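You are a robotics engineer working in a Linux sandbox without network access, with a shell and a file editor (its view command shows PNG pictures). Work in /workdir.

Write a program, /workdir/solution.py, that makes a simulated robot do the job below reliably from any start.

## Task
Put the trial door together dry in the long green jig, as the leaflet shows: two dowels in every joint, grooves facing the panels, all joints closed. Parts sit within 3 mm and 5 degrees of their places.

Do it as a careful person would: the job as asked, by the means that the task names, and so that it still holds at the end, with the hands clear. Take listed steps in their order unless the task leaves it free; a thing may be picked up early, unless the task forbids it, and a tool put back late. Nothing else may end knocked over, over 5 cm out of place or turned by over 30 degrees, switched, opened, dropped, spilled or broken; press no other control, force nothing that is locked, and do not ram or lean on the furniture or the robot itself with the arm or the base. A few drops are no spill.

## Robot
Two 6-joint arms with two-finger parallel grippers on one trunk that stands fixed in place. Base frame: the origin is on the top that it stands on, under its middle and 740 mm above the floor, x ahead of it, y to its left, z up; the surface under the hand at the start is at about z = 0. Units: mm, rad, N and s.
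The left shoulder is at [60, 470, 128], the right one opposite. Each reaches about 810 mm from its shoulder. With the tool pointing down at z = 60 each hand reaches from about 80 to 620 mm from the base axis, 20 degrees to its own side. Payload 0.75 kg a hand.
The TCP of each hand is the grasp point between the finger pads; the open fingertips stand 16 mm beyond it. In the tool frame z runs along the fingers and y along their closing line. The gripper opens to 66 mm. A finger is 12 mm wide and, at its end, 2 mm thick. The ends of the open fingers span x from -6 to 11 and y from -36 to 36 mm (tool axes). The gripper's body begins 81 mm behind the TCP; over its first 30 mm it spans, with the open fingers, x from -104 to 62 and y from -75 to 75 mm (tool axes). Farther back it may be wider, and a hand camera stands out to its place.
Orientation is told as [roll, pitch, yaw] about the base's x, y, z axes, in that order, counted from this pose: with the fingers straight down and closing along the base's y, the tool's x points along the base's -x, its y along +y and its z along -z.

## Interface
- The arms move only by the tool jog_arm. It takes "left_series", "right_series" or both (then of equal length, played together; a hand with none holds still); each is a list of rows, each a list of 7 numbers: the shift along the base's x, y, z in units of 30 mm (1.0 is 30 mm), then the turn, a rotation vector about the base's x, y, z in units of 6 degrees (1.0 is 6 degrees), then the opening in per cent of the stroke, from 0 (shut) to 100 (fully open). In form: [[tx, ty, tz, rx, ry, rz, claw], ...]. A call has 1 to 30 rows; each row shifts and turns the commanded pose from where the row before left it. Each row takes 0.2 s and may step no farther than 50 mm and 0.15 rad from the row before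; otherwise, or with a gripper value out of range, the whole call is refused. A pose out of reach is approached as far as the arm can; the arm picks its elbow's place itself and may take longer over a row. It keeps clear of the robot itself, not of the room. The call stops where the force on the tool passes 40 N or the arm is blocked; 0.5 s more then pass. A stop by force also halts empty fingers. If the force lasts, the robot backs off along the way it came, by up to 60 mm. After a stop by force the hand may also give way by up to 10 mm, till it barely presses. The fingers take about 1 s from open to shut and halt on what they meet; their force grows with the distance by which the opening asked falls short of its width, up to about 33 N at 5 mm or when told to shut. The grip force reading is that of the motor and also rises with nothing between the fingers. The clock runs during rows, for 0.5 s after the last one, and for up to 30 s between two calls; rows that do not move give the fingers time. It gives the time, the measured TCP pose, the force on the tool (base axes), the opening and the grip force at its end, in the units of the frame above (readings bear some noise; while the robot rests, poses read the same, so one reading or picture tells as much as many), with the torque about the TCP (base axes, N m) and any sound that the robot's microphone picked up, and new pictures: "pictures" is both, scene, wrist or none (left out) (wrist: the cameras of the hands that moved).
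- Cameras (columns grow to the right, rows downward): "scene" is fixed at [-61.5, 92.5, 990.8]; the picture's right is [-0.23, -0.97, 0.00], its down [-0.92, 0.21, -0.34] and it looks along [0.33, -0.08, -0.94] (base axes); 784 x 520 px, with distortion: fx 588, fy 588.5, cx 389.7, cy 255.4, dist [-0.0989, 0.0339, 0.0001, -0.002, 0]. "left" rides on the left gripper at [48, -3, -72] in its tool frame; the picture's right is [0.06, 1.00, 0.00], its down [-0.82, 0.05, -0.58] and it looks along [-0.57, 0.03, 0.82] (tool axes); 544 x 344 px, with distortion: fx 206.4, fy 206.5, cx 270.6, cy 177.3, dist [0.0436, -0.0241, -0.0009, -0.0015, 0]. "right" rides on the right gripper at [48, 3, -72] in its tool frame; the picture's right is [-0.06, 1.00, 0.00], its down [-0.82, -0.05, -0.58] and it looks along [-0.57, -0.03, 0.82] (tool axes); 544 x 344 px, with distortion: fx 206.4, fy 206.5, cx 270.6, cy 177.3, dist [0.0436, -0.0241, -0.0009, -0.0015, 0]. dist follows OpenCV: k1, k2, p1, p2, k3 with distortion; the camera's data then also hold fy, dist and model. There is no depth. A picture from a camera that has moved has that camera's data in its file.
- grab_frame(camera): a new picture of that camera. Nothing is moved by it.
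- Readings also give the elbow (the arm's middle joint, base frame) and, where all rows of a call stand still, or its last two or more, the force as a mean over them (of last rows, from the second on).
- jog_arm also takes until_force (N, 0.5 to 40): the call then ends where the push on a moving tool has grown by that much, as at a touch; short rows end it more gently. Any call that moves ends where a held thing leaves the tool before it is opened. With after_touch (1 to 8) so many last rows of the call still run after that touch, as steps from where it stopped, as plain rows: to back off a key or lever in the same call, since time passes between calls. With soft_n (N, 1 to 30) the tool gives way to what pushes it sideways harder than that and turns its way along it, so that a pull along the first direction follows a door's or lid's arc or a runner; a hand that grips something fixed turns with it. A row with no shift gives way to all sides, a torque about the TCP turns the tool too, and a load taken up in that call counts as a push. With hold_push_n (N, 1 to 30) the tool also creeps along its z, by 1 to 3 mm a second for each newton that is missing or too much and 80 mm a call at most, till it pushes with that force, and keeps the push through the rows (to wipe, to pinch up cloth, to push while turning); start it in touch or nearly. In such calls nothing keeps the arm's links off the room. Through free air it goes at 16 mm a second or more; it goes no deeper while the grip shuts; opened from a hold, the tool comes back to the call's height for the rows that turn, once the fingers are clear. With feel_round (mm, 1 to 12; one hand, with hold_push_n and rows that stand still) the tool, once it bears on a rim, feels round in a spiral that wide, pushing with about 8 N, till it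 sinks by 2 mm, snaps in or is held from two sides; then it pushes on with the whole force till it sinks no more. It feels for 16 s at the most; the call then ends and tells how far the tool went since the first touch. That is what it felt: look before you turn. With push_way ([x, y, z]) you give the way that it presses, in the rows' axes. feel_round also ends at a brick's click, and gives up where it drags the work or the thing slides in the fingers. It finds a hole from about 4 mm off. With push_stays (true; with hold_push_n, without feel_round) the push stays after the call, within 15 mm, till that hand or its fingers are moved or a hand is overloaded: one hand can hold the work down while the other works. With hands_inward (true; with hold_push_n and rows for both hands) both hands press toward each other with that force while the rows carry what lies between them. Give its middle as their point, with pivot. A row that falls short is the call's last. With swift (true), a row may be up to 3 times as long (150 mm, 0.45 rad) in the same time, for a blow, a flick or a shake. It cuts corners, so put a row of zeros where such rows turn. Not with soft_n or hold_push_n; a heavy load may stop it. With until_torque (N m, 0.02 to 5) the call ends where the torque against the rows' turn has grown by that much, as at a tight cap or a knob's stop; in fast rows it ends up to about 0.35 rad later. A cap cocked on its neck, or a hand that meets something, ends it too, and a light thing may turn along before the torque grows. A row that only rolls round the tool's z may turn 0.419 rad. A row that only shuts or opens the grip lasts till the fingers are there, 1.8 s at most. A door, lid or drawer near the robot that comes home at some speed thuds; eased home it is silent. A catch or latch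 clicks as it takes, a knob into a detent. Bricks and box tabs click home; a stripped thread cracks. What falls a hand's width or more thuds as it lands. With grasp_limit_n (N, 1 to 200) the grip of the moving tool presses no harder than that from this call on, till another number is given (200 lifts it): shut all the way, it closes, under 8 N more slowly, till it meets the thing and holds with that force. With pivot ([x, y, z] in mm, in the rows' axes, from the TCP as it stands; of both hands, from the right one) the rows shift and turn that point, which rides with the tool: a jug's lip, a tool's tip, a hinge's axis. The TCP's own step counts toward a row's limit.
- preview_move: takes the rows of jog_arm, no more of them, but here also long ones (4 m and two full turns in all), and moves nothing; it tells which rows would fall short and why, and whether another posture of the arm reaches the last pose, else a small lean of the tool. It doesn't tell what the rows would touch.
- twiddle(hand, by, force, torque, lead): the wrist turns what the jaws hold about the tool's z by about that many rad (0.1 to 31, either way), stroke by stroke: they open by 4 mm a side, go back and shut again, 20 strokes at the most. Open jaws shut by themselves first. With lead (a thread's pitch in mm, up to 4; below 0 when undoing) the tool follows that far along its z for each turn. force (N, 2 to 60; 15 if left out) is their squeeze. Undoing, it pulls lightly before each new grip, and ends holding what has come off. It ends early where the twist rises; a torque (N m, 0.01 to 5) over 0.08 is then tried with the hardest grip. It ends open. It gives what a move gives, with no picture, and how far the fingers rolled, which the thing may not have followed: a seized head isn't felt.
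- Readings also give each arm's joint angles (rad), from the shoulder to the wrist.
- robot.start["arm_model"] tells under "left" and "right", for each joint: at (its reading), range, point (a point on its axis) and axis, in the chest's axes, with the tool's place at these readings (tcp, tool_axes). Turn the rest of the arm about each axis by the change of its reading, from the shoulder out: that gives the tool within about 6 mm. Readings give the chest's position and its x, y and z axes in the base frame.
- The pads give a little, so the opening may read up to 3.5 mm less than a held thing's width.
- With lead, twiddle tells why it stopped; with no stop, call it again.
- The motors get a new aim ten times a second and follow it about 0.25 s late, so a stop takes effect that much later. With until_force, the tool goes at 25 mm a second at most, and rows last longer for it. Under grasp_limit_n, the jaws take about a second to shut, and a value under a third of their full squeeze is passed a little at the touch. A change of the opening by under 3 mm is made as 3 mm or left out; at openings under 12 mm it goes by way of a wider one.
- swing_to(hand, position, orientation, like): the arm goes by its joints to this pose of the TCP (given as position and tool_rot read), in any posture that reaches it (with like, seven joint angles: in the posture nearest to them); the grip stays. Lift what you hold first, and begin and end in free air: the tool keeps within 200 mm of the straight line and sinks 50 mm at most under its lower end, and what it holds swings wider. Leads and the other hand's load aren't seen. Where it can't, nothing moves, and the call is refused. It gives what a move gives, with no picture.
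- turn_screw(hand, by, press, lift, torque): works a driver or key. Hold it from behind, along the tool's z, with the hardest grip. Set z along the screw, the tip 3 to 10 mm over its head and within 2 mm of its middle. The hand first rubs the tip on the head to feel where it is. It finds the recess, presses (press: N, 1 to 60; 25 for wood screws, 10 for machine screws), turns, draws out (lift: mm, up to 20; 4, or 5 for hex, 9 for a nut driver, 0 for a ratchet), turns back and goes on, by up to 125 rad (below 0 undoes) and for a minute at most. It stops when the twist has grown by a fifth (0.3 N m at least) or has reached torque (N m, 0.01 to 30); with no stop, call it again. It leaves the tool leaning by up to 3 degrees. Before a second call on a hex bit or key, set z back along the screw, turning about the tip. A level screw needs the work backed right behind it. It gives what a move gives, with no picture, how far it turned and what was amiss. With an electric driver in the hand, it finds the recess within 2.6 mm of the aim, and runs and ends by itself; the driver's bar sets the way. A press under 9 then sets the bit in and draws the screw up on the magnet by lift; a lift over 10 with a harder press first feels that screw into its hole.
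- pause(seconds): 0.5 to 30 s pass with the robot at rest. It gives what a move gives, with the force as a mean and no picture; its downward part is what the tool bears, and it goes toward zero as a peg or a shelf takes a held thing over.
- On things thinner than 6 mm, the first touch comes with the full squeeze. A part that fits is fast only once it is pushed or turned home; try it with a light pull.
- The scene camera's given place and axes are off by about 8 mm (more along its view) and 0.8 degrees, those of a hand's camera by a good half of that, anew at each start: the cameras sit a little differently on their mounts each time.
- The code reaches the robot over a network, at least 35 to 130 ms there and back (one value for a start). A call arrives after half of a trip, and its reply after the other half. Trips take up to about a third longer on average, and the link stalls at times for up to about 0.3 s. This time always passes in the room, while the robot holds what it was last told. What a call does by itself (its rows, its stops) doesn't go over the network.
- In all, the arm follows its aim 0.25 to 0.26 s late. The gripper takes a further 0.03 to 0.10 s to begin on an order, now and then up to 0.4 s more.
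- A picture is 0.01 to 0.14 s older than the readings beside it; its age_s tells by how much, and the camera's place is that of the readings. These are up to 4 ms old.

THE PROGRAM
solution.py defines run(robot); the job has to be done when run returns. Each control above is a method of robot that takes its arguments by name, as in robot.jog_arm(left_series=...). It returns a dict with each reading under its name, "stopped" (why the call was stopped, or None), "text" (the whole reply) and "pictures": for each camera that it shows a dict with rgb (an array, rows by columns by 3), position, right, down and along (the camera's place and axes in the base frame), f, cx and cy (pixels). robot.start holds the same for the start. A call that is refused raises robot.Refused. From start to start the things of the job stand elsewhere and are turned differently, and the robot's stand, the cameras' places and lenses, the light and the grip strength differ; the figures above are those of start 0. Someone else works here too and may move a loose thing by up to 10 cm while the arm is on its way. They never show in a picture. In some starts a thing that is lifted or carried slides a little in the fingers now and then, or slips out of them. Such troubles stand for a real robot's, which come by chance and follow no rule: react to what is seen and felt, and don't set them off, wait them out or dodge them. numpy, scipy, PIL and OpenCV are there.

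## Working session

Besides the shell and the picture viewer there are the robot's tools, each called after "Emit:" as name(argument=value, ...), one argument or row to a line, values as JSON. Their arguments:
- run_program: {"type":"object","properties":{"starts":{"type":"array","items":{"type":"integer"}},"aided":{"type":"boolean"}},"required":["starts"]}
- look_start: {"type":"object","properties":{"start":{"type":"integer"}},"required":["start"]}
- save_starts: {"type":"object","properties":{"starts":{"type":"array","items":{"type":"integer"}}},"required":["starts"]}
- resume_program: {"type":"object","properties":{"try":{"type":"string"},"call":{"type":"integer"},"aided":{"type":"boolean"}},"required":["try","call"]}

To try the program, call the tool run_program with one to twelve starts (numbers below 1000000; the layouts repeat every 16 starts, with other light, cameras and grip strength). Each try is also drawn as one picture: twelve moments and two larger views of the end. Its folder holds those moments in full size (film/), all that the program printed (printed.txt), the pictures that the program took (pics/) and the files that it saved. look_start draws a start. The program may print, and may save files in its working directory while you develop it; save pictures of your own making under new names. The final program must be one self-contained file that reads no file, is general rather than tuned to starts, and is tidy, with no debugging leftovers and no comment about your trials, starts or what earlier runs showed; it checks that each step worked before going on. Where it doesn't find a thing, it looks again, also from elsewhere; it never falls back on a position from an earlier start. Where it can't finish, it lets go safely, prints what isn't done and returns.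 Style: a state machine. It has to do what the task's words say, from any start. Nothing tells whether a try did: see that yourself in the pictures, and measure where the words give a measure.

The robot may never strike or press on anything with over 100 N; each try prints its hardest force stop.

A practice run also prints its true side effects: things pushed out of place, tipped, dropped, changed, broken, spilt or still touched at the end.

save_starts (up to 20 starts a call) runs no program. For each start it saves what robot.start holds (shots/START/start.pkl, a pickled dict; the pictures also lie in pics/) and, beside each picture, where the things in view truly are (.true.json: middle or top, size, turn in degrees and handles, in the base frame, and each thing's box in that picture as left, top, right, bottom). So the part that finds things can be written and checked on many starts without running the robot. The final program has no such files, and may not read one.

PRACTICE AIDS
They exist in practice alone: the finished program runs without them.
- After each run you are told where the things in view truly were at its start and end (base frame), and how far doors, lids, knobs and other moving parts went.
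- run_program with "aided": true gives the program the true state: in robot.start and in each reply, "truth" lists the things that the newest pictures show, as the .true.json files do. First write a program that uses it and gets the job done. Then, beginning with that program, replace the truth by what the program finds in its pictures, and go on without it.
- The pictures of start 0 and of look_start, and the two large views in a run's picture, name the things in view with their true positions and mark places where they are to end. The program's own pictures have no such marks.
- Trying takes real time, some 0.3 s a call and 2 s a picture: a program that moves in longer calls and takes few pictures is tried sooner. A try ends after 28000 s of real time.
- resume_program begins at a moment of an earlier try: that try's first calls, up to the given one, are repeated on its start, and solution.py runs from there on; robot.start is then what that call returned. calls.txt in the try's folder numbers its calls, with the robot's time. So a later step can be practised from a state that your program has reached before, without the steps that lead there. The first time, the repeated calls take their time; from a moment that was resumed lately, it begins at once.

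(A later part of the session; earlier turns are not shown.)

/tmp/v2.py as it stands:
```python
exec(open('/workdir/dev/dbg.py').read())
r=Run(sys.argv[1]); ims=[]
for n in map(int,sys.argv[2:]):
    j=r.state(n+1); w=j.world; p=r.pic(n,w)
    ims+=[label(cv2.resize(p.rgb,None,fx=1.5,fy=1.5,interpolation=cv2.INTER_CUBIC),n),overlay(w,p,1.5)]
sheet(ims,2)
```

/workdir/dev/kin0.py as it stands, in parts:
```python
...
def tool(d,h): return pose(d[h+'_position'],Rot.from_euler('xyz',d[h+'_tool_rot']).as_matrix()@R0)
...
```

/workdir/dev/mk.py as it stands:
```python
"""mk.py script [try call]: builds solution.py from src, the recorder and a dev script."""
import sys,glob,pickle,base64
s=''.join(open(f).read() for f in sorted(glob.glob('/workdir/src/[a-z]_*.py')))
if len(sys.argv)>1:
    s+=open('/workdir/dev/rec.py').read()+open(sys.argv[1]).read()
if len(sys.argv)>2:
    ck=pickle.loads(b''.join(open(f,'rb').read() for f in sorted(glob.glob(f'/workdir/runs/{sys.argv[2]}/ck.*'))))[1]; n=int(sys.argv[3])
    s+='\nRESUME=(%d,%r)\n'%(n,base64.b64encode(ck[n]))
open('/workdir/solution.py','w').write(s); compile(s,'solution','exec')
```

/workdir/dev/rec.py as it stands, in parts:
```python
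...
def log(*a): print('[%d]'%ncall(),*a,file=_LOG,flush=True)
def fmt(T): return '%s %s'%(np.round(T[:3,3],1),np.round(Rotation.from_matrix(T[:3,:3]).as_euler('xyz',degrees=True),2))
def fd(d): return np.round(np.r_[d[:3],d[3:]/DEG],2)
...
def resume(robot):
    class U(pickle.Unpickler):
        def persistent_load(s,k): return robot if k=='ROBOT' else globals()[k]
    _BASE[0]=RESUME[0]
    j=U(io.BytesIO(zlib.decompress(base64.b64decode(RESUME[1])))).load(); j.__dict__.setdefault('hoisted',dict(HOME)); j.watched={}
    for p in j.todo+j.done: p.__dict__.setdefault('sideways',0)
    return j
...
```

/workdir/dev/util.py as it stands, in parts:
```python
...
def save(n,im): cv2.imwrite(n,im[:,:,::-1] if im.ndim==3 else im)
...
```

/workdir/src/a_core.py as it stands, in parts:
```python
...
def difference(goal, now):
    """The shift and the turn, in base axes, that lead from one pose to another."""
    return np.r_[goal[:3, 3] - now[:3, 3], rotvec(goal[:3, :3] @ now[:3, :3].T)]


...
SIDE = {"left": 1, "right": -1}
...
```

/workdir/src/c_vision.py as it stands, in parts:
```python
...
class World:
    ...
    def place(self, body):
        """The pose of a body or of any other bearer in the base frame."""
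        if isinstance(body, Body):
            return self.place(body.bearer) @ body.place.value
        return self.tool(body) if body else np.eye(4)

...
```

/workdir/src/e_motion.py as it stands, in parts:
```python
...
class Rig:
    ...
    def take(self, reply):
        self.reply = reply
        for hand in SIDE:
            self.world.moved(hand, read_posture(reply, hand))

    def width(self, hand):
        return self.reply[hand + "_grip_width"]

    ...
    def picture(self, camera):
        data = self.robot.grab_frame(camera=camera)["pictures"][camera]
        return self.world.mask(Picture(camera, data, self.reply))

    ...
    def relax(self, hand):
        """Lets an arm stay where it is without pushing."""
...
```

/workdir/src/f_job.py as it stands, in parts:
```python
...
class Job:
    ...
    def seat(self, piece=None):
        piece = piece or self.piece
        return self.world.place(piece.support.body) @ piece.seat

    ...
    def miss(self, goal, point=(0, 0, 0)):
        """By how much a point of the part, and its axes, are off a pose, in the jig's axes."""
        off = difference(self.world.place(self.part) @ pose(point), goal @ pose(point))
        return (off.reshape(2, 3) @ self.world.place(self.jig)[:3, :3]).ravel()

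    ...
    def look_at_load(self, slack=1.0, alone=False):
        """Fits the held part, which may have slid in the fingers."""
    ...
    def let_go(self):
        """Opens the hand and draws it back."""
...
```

```bash
cd /workdir && cat dev/dbg.py; sed -n 225,382p src/c_vision.py; cat dev/inhand.py dev/seen.py | head -60
```

```text
import sys,pickle,glob,time
import os
if os.path.exists("/workdir/pics/a.png"): os.remove("/workdir/pics/a.png")
exec(''.join(open(f).read() for f in sorted(glob.glob('/workdir/src/[a-z]_*.py'))))
np.set_printoptions(precision=2,suppress=True,linewidth=200)
def toolof(d,h): return pose(d[h+'_position'],Rotation.from_euler('xyz',d[h+'_tool_rot']).as_matrix()@TOOL_DOWN)
def picof(d,c):
    return Picture(c,d['pictures'][c],d)
def worldof(d):
    return World(picof(d,'scene').told,{h:inv(toolof(d,h))@picof(d,h).told for h in SIDE},{h:read_posture(d,h) for h in SIDE})
def sheet(ims,c,name='/workdir/pics/a.png'):
    H=max(i.shape[0] for i in ims);W=max(i.shape[1] for i in ims)
    ims=[cv2.copyMakeBorder(i,0,H-i.shape[0],0,W-i.shape[1],0) for i in ims]
    while len(ims)%c: ims.append(ims[0]*0)
    cv2.imwrite(name,np.vstack([np.hstack(ims[i:i+c]) for i in range(0,len(ims),c)])[:,:,::-1])
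def overlay(w,p,sc=2,bodies=None):
    im=p.rgb.copy(); im[~p.free]=im[~p.free]//2+np.uint8([0,0,60])
    im=cv2.resize(im,None,fx=sc,fy=sc,interpolation=cv2.INTER_CUBIC)
    for b in bodies or w.bodies:
        P=w.outline(p,b)[0]; q=np.round((p.pixels(apply(w.view(p,b)[0],P))+.5)*sc-.5).astype(int); [cv2.circle(im,(int(a),int(b)),int(sc//3),(255,0,255),-1) for a,b in q]
    return im
def loadrec(run):
    R=pickle.load(open(f'/workdir/runs/{run}/rec.pkl','rb')); out=[]; last=None
    for n,k,r in R:
        if 'time_s' in r: last=r
        d=dict(last); d.update(call=n,args=k,text=r['text'],pictures={c:dict(p,rgb=cv2.imdecode(p['rgb'],1)) for c,p in r['pictures'].items()}); out.append(d)
    return out
def extra(t): return [l for l in t.split('\n') if not l.startswith(('left_','right_','chest','time_s')) and 'joints allow' not in l]
import io,zlib
def fmt(T): return '%s %s'%(np.round(T[:3,3],1),np.round(Rotation.from_matrix(T[:3,:3]).as_euler('xyz',degrees=True),2))
def fd(d): return np.round(np.r_[d[:3],d[3:]/DEG],2)
def unpack(run,name):
    return pickle.loads(b''.join(open(f,'rb').read() for f in sorted(glob.glob(f'/workdir/runs/{run}/{name}.*'))))
class Run:
    """A recorded try: r[call] is the reply, r.pic(call) the picture, r.state(call) the last checkpoint up to that call."""
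    def __init__(s,name):
        s.R=unpack(name,'rec'); s.base,s.ck=unpack(name,'ck')
    def __getitem__(s,n):
        i=n-s.base; c,k,r=s.R[i]; last=next(x[2] for x in s.R[i::-1] if 'time_s' in x[2])
        return dict(last,call=c,args=k,text=r['text'],pictures={c:dict(p,rgb=cv2.imdecode(p['rgb'],1)) for c,p in r['pictures'].items()})
    def pics(s,a=0,b=10**6): return [i+s.base for i,x in enumerate(s.R) if x[0]=='grab_frame' and a<=i+s.base<=b]
    def pic(s,n,w=None):
        d=s[n]; p=picof(d,list(d['pictures'])[0]); return w.mask(p) if w else p
    def state(s,n):
        class U(pickle.Unpickler):
            def persistent_load(s,k): return None if k=='ROBOT' else globals().get(k,Job)
        return U(io.BytesIO(zlib.decompress(s.ck[max([k for k in s.ck if k<=n] or [min(s.ck)])]))).load()
def crop(im,c,half,sc=1):
    c=(np.array(c)*sc).astype(int); h=(np.array(half)*sc).astype(int)
    im=cv2.copyMakeBorder(im,h[1],h[1],h[0],h[0],0); c=np.clip(c,0,np.array(im.shape[1::-1])-2*h)
    return im[c[1]:c[1]+2*h[1],c[0]:c[0]+2*h[0]]
def label(im,t):
    im=np.ascontiguousarray(im); cv2.putText(im,str(t),(3,14),0,.5,(0,255,255),1); return im
note=lambda a,b:b
wider=lambda a,b,c:c
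Body.share=1.0
                outline = [base + (sign * 600, 0), base, *line, low, low + (sign * 600, 0)]
                cv2.fillPoly(robot, [np.int32(np.round(outline))], 1)
        robot[[0, -1]] = robot[:, [0, -1]] = 1
        picture.free = cv2.dilate(robot, cv2.getStructuringElement(cv2.MORPH_ELLIPSE, (7, 7))) == 0
        return picture

    def view(self, picture, body):
        """A body's pose in the camera's axes, and its twist in its own axes for each number of the state."""
        (camera, by_camera), (place, by_place) = self.camera(picture), self.chain(body.bearer, body.place)
        return inv(camera) @ place, adjoint(inv(place)) @ (by_place - by_camera)

    def cast(self, eye, rays):
        """Depth, paint and unsigned normal of what the rays hit."""
        depth = np.where(rays[:, 2] < -1e-3, (eye[2] + 5) / np.maximum(-rays[:, 2], 1e-3), 1e6)
        x, y, _ = (eye + rays * depth[:, None]).T
        paint = np.where((x > 0) & (x < 490) & (np.abs(y) < 480), BENCH, BACKDROP)
        normal = np.tile(Z, (len(rays), 1))
        for body in self.bodies:
            T = self.place(body)
            far, colour, face = body.shape.cast(apply(inv(T), eye), rays @ T[:3, :3])
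            hit = far < depth
            depth[hit], paint[hit] = far[hit], colour[hit]
            normal[hit] = 0.3 if body.shape is DOWEL else np.abs(T[:3, face[hit]].T)
        return depth, paint, normal

    def outline(self, picture, body):
        """The points on a body's edges that should show well, with their normals and steps in tone.

        The step is zero where it cannot be foreseen: at a dowel, before the backdrop, between two upright faces.
        """
        camera, view = self.camera(picture)[0], self.view(picture, body)[0]
        points, ways = body.shape.edges(inv(view)[:3, 3])
        seen = apply(view, points)
        spots = picture.pixels(seen)
        along = picture.pixels(apply(view, points + 0.2 * ways)) - spots
        normals = unit(along)[:, ::-1] * (1, -1)
        rows = np.flatnonzero((seen[:, 2] > 20) & (norm(seen[:, :2], axis=1) < 1.5 * seen[:, 2])
                              & picture.shows(spots))
        rows = rows[self.cast(camera[:3, 3], seen[rows] @ camera[:3, :3].T)[0] > 1 - 0.3 / seen[rows, 2]]
        cells = np.c_[np.round(spots[rows] / (1.5 if body.shape is DOWEL else 2.5)), np.round(ways[rows])]
        rows = rows[np.unique(cells, axis=0, return_index=True)[1]]
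        if not len(rows):
            return points[rows], normals[rows], np.zeros((0, 3))
        beside = spots[rows] + normals[rows] * np.array([-2.2, -0.3, 0.3, 2.2])[:, None, None]
        _, paint, facing = self.cast(camera[:3, 3], picture.rays(beside) @ camera[:3, :3].T)
        looks = np.c_[tone(COLOURS[paint] * (0.55 + 0.45 * facing[:, 2:])), 0.15 * facing[:, :2]]
        paint, changes = paint.reshape(4, -1), np.diff(looks.reshape(4, -1, 5), axis=0)
        before, size, after = norm(changes, axis=2)
        good = (size > 0.12) & (np.maximum(before, after) < 0.6 * size) & (paint != VAGUE).all(0)
        good &= apply(camera, seen[rows])[:, 2] > body.veiled + 3
        steps = changes[1, :, :3]
        foreseen = (norm(steps, axis=1) > 0.12) & ~np.isin(paint[1:3], (BACKDROP, BEECH)).any(0)
        foreseen &= (paint[1:3] != SAGE).all(0) | (paint[1:3] == BENCH).any(0)
        return points[rows[good]], normals[rows[good]], (unit(steps) * foreseen[:, None])[good]

    @staticmethod
    def flow(picture, view, points):
        """Where a body's points appear, and how that changes with a twist of the body."""
        spots = picture.pixels(apply(view, points))
        moved = np.stack([points + 0.01 * e for e in np.eye(3)] + [points + np.cross(1e-4 * e, points)
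                                                                   for e in np.eye(3)])
        change = (picture.pixels(apply(view, moved)) - spots) / np.repeat([0.01, 1e-4], 3)[:, None, None]
        return spots, np.moveaxis(change, 0, -1)

    def search(self, picture, spots, flow, normals, steps, cov):
        """The twist, among those that the filter allows, that lays the outline best on the picture."""
        rows = self.random.permutation(len(spots))[:400]
        spots, flow, normals, steps = spots[rows], flow[rows], normals[rows], steps[rows]
        root = np.linalg.cholesky(cov + 1e-14 * np.eye(6))
        flow = np.float32(flow @ root).reshape(-1, 6).T
        guesses = self.random.normal(size=(2500, 6)) * self.random.uniform(0.2, 1.5, (2500, 1))
        for blur in (2, 2, 2, 1, 1, 1):
            moved = np.float32(spots) + (np.float32(guesses) @ flow).reshape(len(guesses), -1, 2)
            score = picture.contrast(moved, np.float32(normals), steps, blur) - 0.004 * (guesses**2).sum(1)
            best = guesses[np.argsort(-score)[:20]]
            scatter = self.random.normal(size=(300, 20)) @ (best - best.mean(0)) / 8
            guesses = np.vstack([best, best[self.random.integers(0, 6, 300)] + scatter])
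        return root @ best[0]

    def refine(self, picture, view, outline, cov, shift, reach):
        """Improves a twist by the edges within reach.  Also tells what they teach, and the share of them that fit."""
        points, normals, steps = outline
        spots, flow = self.flow(picture, view @ pose(shift[:3], rot(shift[3:])), points)
        offset, found = picture.find_edges(spots, normals, steps, reach)
        J = np.einsum("ni,nik->nk", normals, flow)
        target = offset + J @ shift
        for _ in range(6):
            weight = found / (1 + ((target - J @ shift) / (0.3 * reach)) ** 2) / 0.8**2
            information = J.T @ (J * weight[:, None])
            shift = np.linalg.solve(information + inv(cov), J.T @ (weight * target))
        return shift, information, np.mean(found & (np.abs(target - J @ shift) < 0.8))

    def narrow(self, gain, cov, information):
        self.cov -= gain @ np.linalg.solve(np.eye(6) + information @ cov, information) @ gain.T
        self.cov = (self.cov + self.cov.T) / 2

    def observe(self, picture, body, need=0.5):
        """Fits a body to a picture.  Tells the share of its outline that was found, and the outline's size.

        The filter takes the fit only if that share is as large as needed.
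        """
        view, A = self.view(picture, body)
        start = [Unknown(u.value, u.rows.start) for u in self.unknowns]
        gain, shift = self.cov @ A.T, np.zeros(6)
        cov = A @ gain
        points, normals, steps = self.outline(picture, body)
        if len(points) < 8:
            return 0.0, 0
        slack = adjoint(pose(points.mean(0))) * np.repeat([0.1, 0.001], 3)
        cov += slack @ slack.T
        spots, flow = self.flow(picture, view, points)
        doubt = np.sqrt(np.percentile(np.einsum("nik,kl,nil->n", flow, cov, flow), 80))

        def settle(twist):
            change = gain @ np.linalg.solve(cov, twist)
            for unknown, was in zip(self.unknowns, start):
                unknown.value = was.corrected(change)

        if doubt > 1.3:
            shift = self.search(picture, spots, flow, normals, steps, cov)
        for reach in (3, 2, 1.5):
            if doubt > 1.3 and reach != 2:
                settle(shift)
                points, normals, steps = self.outline(picture, body)
                if len(points) < 8:
                    settle(0 * shift)
                    return 0.0, 0
            shift, information, share = self.refine(picture, view, (points, normals, steps), cov, shift, reach)
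        settle(shift * (share >= need))
        if share >= need:
            self.narrow(gain, cov, information)
        return share, len(points)

    def see_fingers(self, picture):
        """Finds how a camera sits on its hand from the outline of the open fingers."""
        mount, points, ways = self.mount[picture.hand], [], []
        for sign in (1, -1):
            back, ridge, front, rear, low = finger_outline(sign, picture.opening[picture.hand])
            for a, b in (((back + ridge) / 2, ridge), (front, rear), (rear, (rear + low) / 2)):
                points += [a + k * (b - a) for k in np.linspace(0.15, 0.85, 12)]
                ways += [sign * unit(b - a)] * 12
        points, view, A = np.array(points), inv(mount.value), -adjoint(mount.value)
        gain = self.cov[:, mount.rows] @ A.T
        cov = A @ gain[mount.rows] + np.diag(np.repeat([0.1, 0.002], 3) ** 2)
        spots, flow = self.flow(picture, view, points)
        normals = unit(picture.pixels(apply(view, points + ways)) - spots)[:, ::-1] * (-1, 1)
        steps = np.tile(np.float32([1, 0, 0]), (len(points), 1))
        picture.free = np.ones(picture.rgb.shape[:2], bool)
        shift = self.search(picture, spots, flow, normals, steps, cov)
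        for reach in (3, 2, 1.5):
            shift, information, share = self.refine(picture, view, (points, normals, steps), cov, shift, reach)
        if share >= 0.6:
            change = gain @ np.linalg.solve(cov, shift)
            for unknown in self.unknowns:
                unknown.value = unknown.corrected(change)
            self.narrow(gain, cov, information)


"""inhand.py RUN...: where each in-hand estimate puts the dowel's foot when it is latched"""
exec(open('/workdir/dev/dbg.py').read())
import re
for name in sys.argv[1:]:
    r=Run.__new__(Run); r.base,r.ck=unpack(name,'ck'); est={}; tr=0
    for l in open(f'/workdir/runs/{name}/log.txt'):
        m=re.match(r'\[(\d+)\] CHECKPOINT (\w+) dowel (\w+) the (\w+)',l)
        if not m: continue
        n,s=int(m[1]),m[2]
        if s=='hoist': est={}; tr=0
        if s=='lift': tr+=1
        if s in('hoist','carry','poise','release') and s not in est:
            j=r.state(n)
            if not j.holding(): continue
            est[s]=j.part.place.value.copy()
            if s=='release' and len(est)==4:
                V=inv(j.seat())@j.world.tool(j.hand)
                print(name[:3],name[-2:],n,m[3],m[4],j.hand[0],tr,*np.round(np.r_[[(V@e)[:3,3] for e in est.values()]].ravel(),2))
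"""seen.py run from to: the held part's pose against its seat after each look, with the pinch point's and the grip's roll"""
exec(open('/workdir/dev/dbg.py').read())
r=Run(sys.argv[1]); P=set(r.pics()); a,b=map(int,sys.argv[2:4])
for n in sorted(r.ck):
    if not a<=n<=b or n not in P: continue
    j=r.state(n); w=j.world
    if not j.holding(): continue
    g=difference(j.piece.grip@j.part.place.value,np.eye(4))
    nb=' '.join('%s%s'%(p.name[:7],np.r_[(w.place(p.body)-j.seat(p))[:3,3],apply(w.place(p.body)-j.seat(p),180*Z)[:2]].round(1)) for p in j.done if p.body in j.neighbours() and p.shape not in (DOWEL,LOWER_RAIL))
    print(n,j.state[:5],fd(j.miss(j.seat())),'pinch',j.miss(j.seat(),j.pinch())[:2].round(1),'slip %.1f'%(g[3]/DEG),nb)
```

```bash
cd /workdir && python3 /tmp/v2.py 071_start115 311 328 329 && ls pics/a.png
```

```text
pics/a.png
```

View /workdir/pics/a.png

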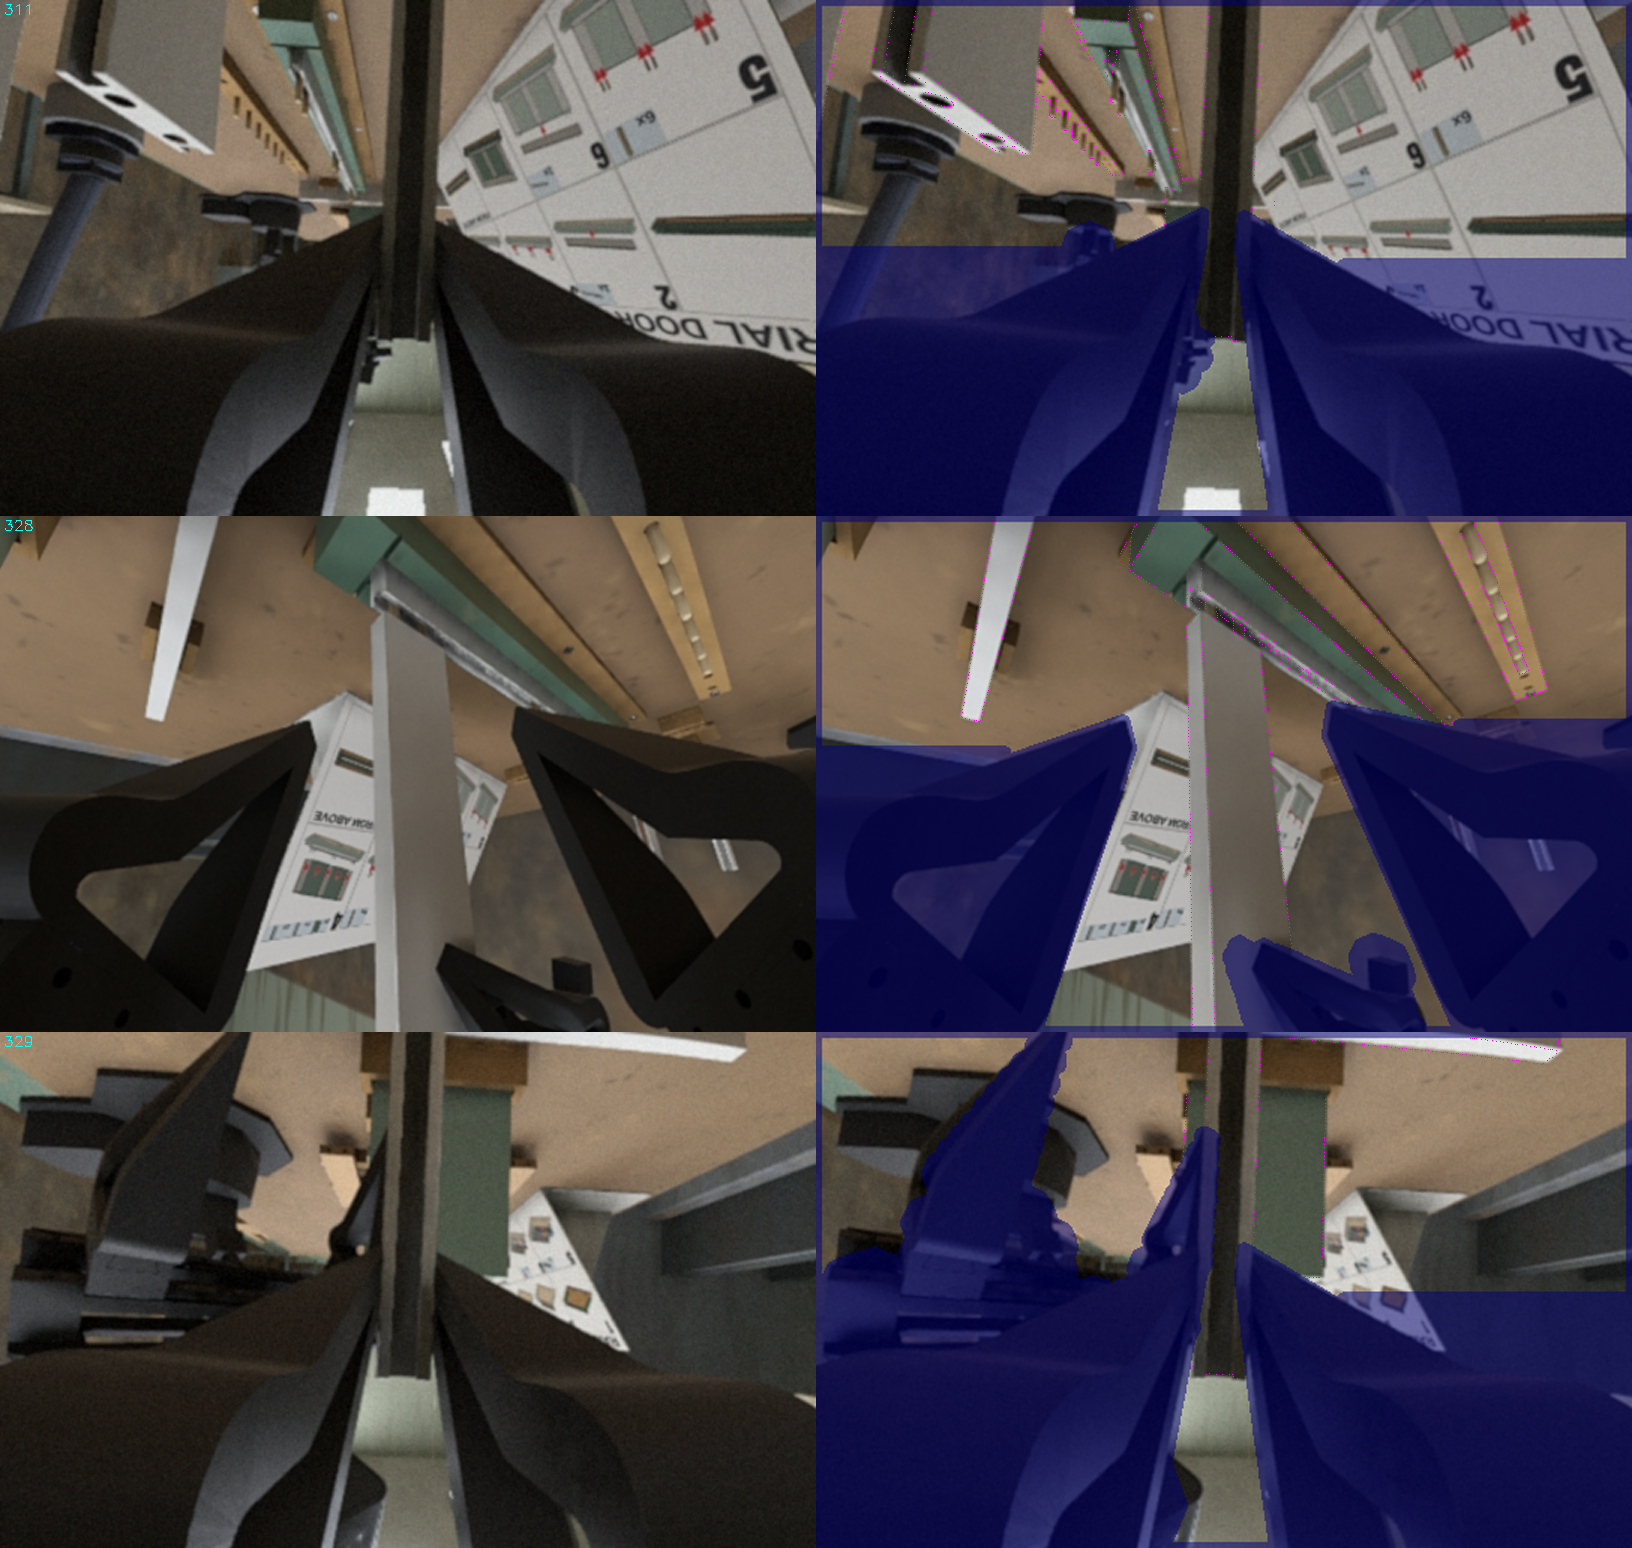

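```bash
cd /workdir && cat > dev/go8.py <<'E'
@recorded
def run(robot):
    job=resume(robot); rig=job.rig
    rig.take(robot.start)
    for h in SIDE: rig.relax(h)
    save(job)
    for k in range(2):
        job.look_at_load(3); log('seen',fd(job.miss(job.seat())))
    rig.picture('scene')
    job.todo=job.todo[:1]; job.state='lift'
    try: job.run()
    finally:
        print('state',job.state,job.piece and job.piece.name,'done',len(job.done))
E
python3 dev/mk.py dev/go8.py 071_start115 323
```

```text
(no output)
```

Emit:
resume_program(
  try="070_start115",
  call=345,
)

```text
start 115: the program ran to its end; ended at 2299 s after 405 calls; force stops 0; side effects: none; picture: runs/072_start115/film.png
truly, at the start (base frame, mm): 
truly, at the end (base frame, mm): white door stile middle [320.0, -1.0, 33.0], turned -90.0 degrees; white door stile middle [366.0, -248.0, 27.0], turned 0.0 degrees; white end rail middle [265.0, 335.0, 96.0], turned -90.0 degrees; white middle rail middle [340.0, 335.0, 96.0], turned -90.0 degrees; white end rail middle [261.0, -149.0, 24.0], turned -175.0 degrees; green door panel middle [350.0, -315.0, 101.0], turned 0.0 degrees; green door panel middle [350.0, -375.0, 101.0], turned 0.0 degrees; fluted dowel middle [220.0, 70.0, 26.0], turned -90.0 degrees; bored rail middle [355.0, -534.0, 26.0], turned -90.0 degrees; bored rail middle [296.0, -531.0, 26.0], turned -90.0 degrees; bored rail middle [414.0, -529.0, 26.0], turned -89.0 degrees; bored rail middle [237.0, -534.0, 26.0], turned -90.0 degrees; bored rail middle [473.0, -535.0, 26.0], turned -89.0 degrees; blue-taped backing block middle [492.0, -770.0, 21.0], turned 90.0 degrees; leaflet middle [649.0, -770.0, 133.0], turned -90.0 degrees
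Not done: right stile (the part cannot be found)
state None right stile done 7
```

```bash
cd /workdir; dev/lr 072_start115 323 350 200; python3 /tmp/v2.py 072_start115 326 327 330
```

```text
[327] look [0.75 0.79 0.25 0. 0. ]
[327] wider 42.0 25 0.3
[327] look load 0.3
[327] seen [ -0.14 -0.97 -18.63 -0.37 0.44 0.13]
[329] look [0.75 0.79 0.28 0. 0. ]
[329] wider 42.0 5 0.3
[329] look load 0.3
[329] seen [ -0.15 -0.97 -18.63 -0.37 0.43 0.13]
[330] ## lift right stile t=858
[334] look [0.84 0.77 0.58 0.65 0.54]
[334] look load 0.13
[334] ## poise right stile t=866
[336] look [0.84 0.8 0.57 0.55 0.43]
[336] wider 42.0 25 0.27
[336] look load 0.27
[336] align [ -2.09 -117.4 3.35 -35.59 1.48 0.16]
[338] nudge [ 88.62 81.68 40. -10.52 -10.83 30.41]
[339] nudge [ -4.26 5.98 4.73 -13.12 -4.35 -2.35]
[340] nudge [ -5.51 7.01 -31.23 -10.27 -4.27 2.86]
[342] nudge [ -9.79 27.45 -43.24 -8.35 -3.37 1.73]
[344] nudge [-16.09 45. -52.1 -5.64 -2.73 1.48]
[346] nudge [-19.21 47.03 -52.84 -5.18 -2.54 1.25]
[348] nudge [-17.35 48.99 -51.76 -5.15 -2.52 1.2 ]
[350] nudge [-19.54 48.28 -52.31 -5.08 -2.39 0.9 ]
```

View /workdir/pics/a.png

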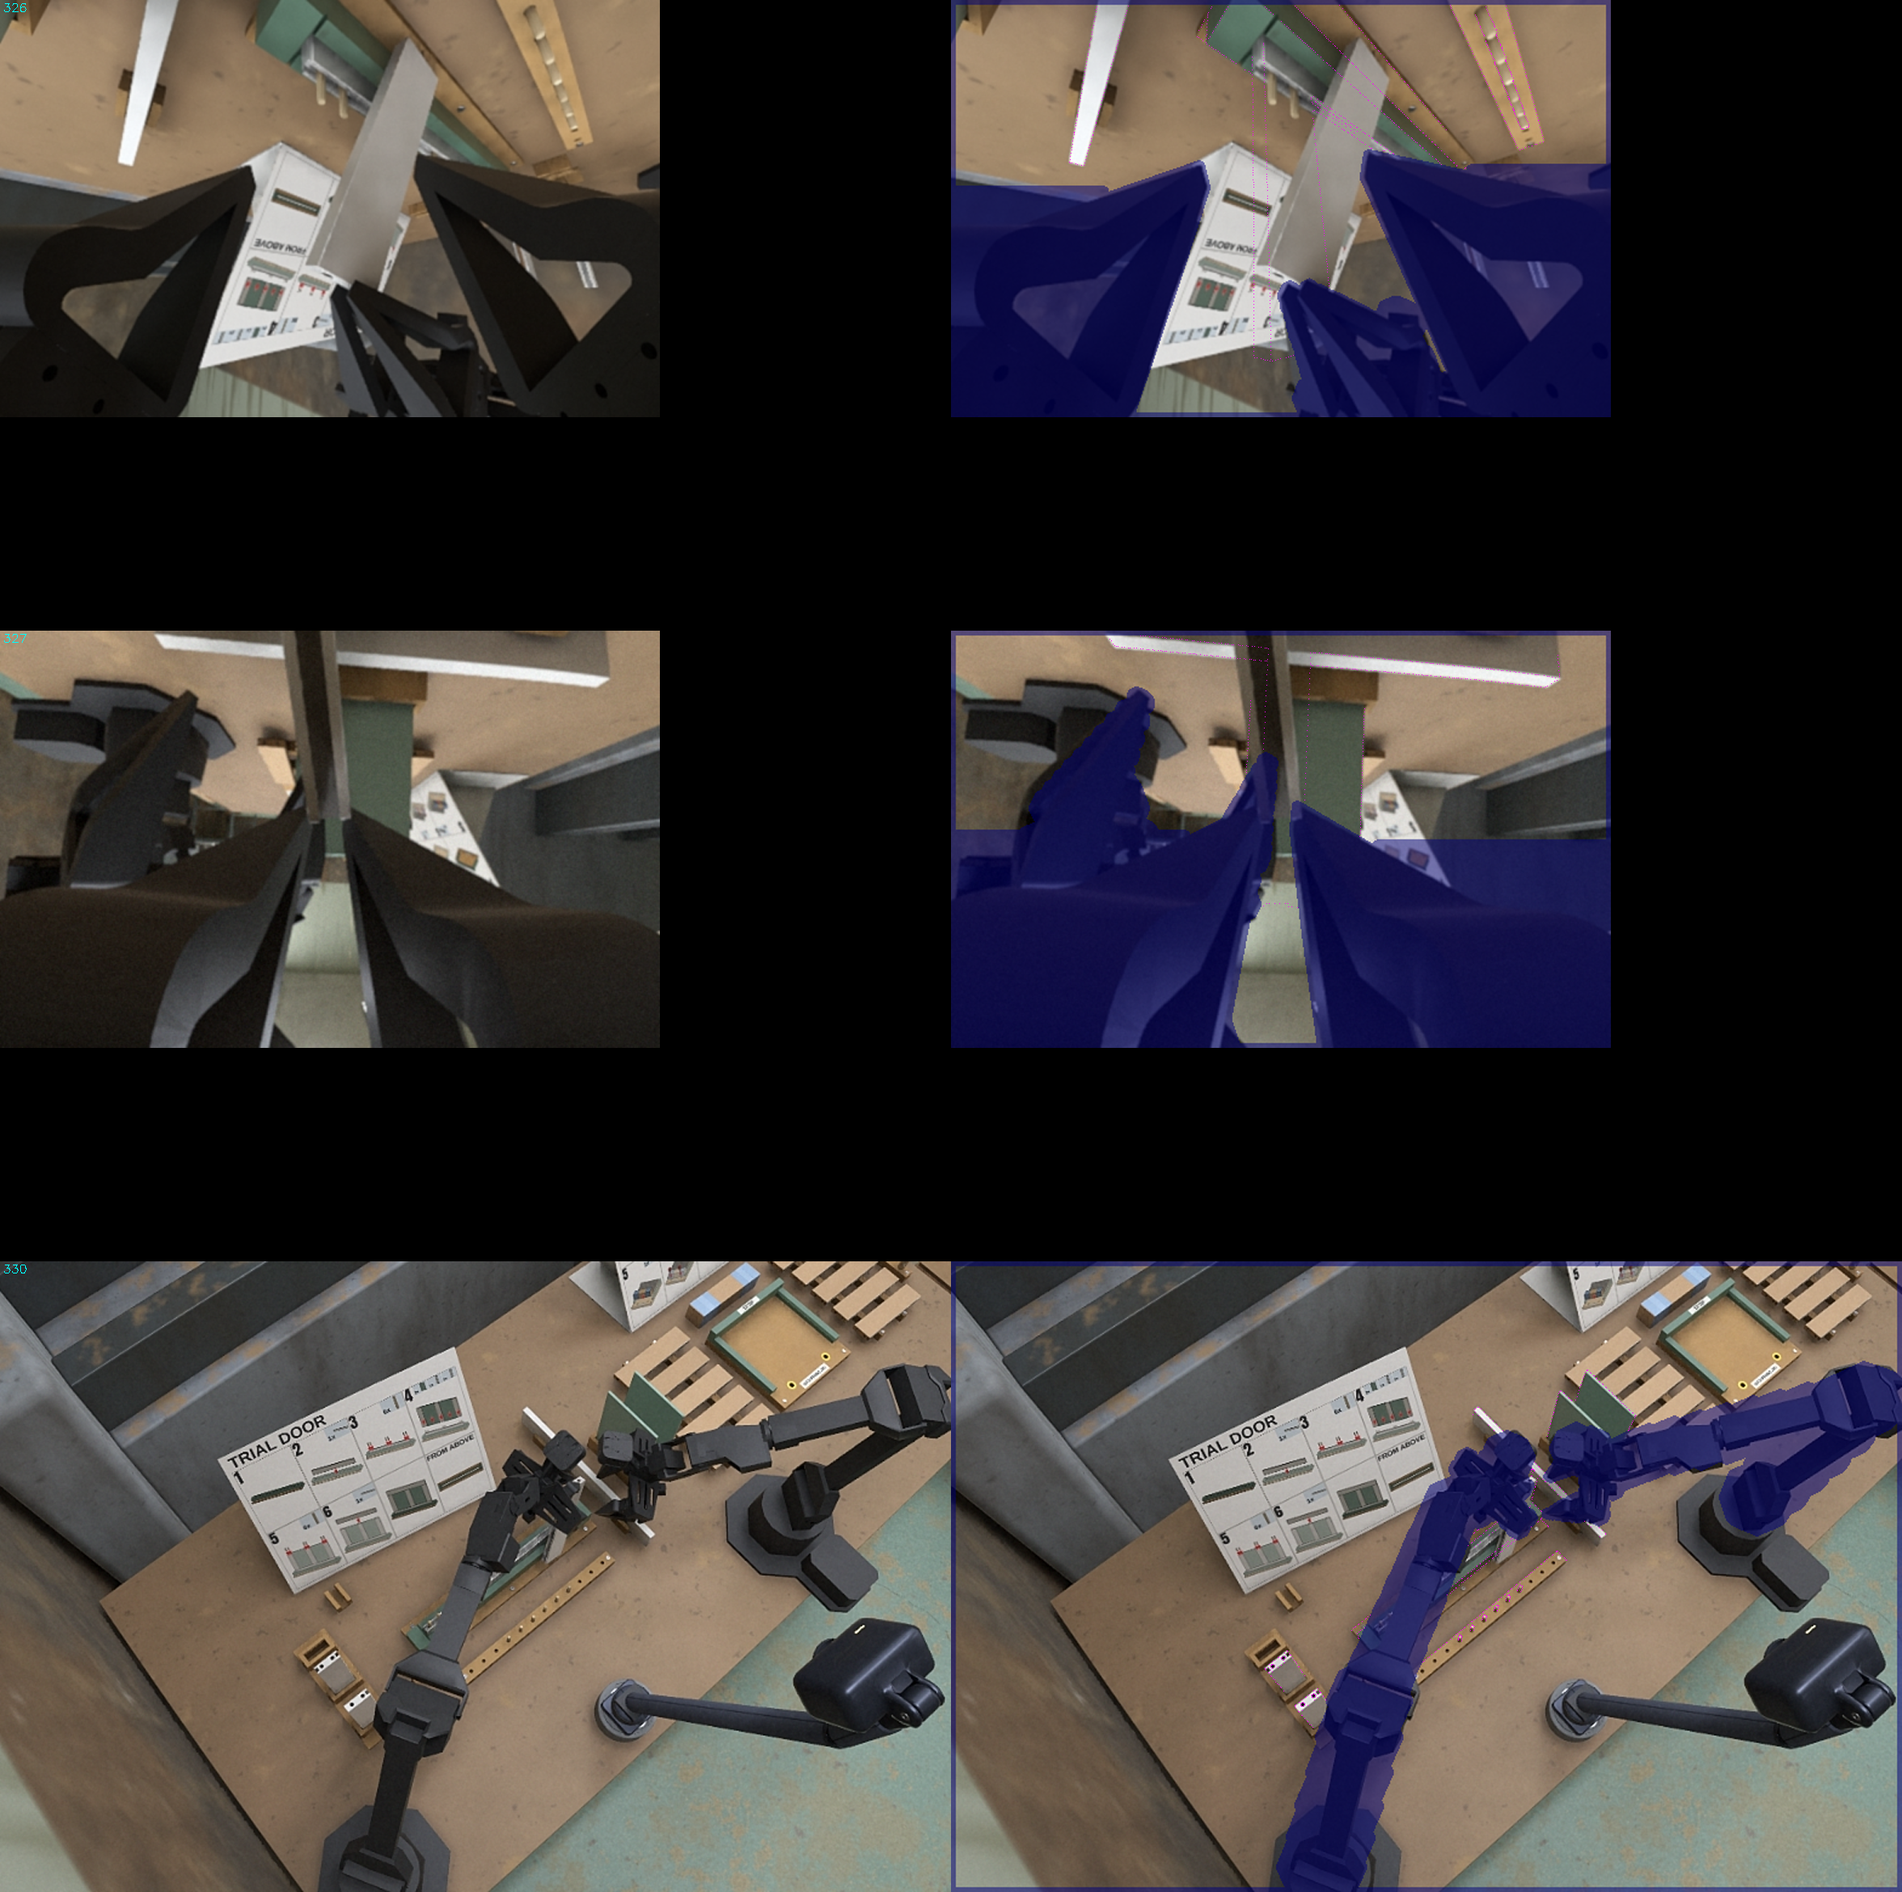

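```bash
cd /workdir; cat > dev/go8.py <<'E'
@recorded
def run(robot):
    job=resume(robot); rig=job.rig; w=job.world
    rig.take(robot.start)
    for h in SIDE: rig.relax(h)
    log('tool vs planned grip',fd(difference(w.tool('left'),w.place(job.part)@job.piece.grip)),rig.width('left'))
    rig.picture('left'); rig.picture('scene'); save(job)
    job.source=w.place(job.part)
    job.let_go(); rig.picture('left'); save(job)
    job.visits['search']=1
    for s in ('search','choose','reach'):
        save(job,s); getattr(job,s)()
    save(job,'end'); log(fmt(w.place(job.part)))
E
python3 dev/mk.py dev/go8.py 071_start115 306
```

```text
(no output)
```

Emit:
resume_program(
  try="070_start115",
  call=324,
)

```text
start 115: the program ran to its end; ended at 859 s after 24 calls; force stops 0; side effects: none; picture: runs/073_start115/film.png
truly, at the start (base frame, mm): 
truly, at the end (base frame, mm):
```

```bash
cd /workdir; dev/lr 073_start115 300 350 200; grep -A9 "\] jig" runs/071_start115/log.txt | cut -c1-150; python3 /tmp/v2.py 073_start115 309 313 330
```

```text
[308] tool vs planned grip [ 0.53 0.54 -0.36 -0.17 -0.5 0.3 ] 10.9
[313] ## search
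[328] fit [ 12. 42. 180.05] [407.5 339.8 4.7] [-0.05 -0.16 0.74] 85
[328] ## choose
[328] grip left 28 0 48 38.5 40
[328] grip left 28 0 51 38.5 47
[328] ## reach
[330] look [0.67 0.73]
[330] look part 0.55
[330] ## end
[330] [406.9 339.6 5.3] [-0.08 -0.22 0.42]
[330] real 41.130104780197144
[31] jig [315.    3.1  -0.6] [0.04 0.38 0.78] [array([-0.62,  0.33, -0.09, -0.57,  3.28, -3.46]), array([ 1.8 ,  0.44, -0.22, -2.94, -0.42, -3.55])]
[31] [ 24.  351.   42.3] [-99.4   0.1  -0.2] [-0.11 -0.44  0.03]
[ 12. 346.  42.] [84.  85.6  7. ] [-0.25 -3.12  9.92]
[ 12. 346.  42.] [  46.9 -248.4    5.6] [-0.3   0.44 90.02]
[  5. 118. 189.] [  30.8 -317.2    4.7] [-0.36  1.17 89.95]
[  5. 118. 189.] [  31.4 -373.     7.3] [-0.57 -1.02 89.02]
[ 12.    42.   180.05] [ 95.9 335.2   5.6] [-0.12 -0.26 -0.36]
[ 12.    42.   180.05] [-54.9 335.4   5.7] [   0.1     0.16 -179.86]
[ 12.    42.   180.05] [ 19.7 335.3   6.2] [  0.09   0.05 179.59]
[31] CHECKPOINT choose None t=87
```

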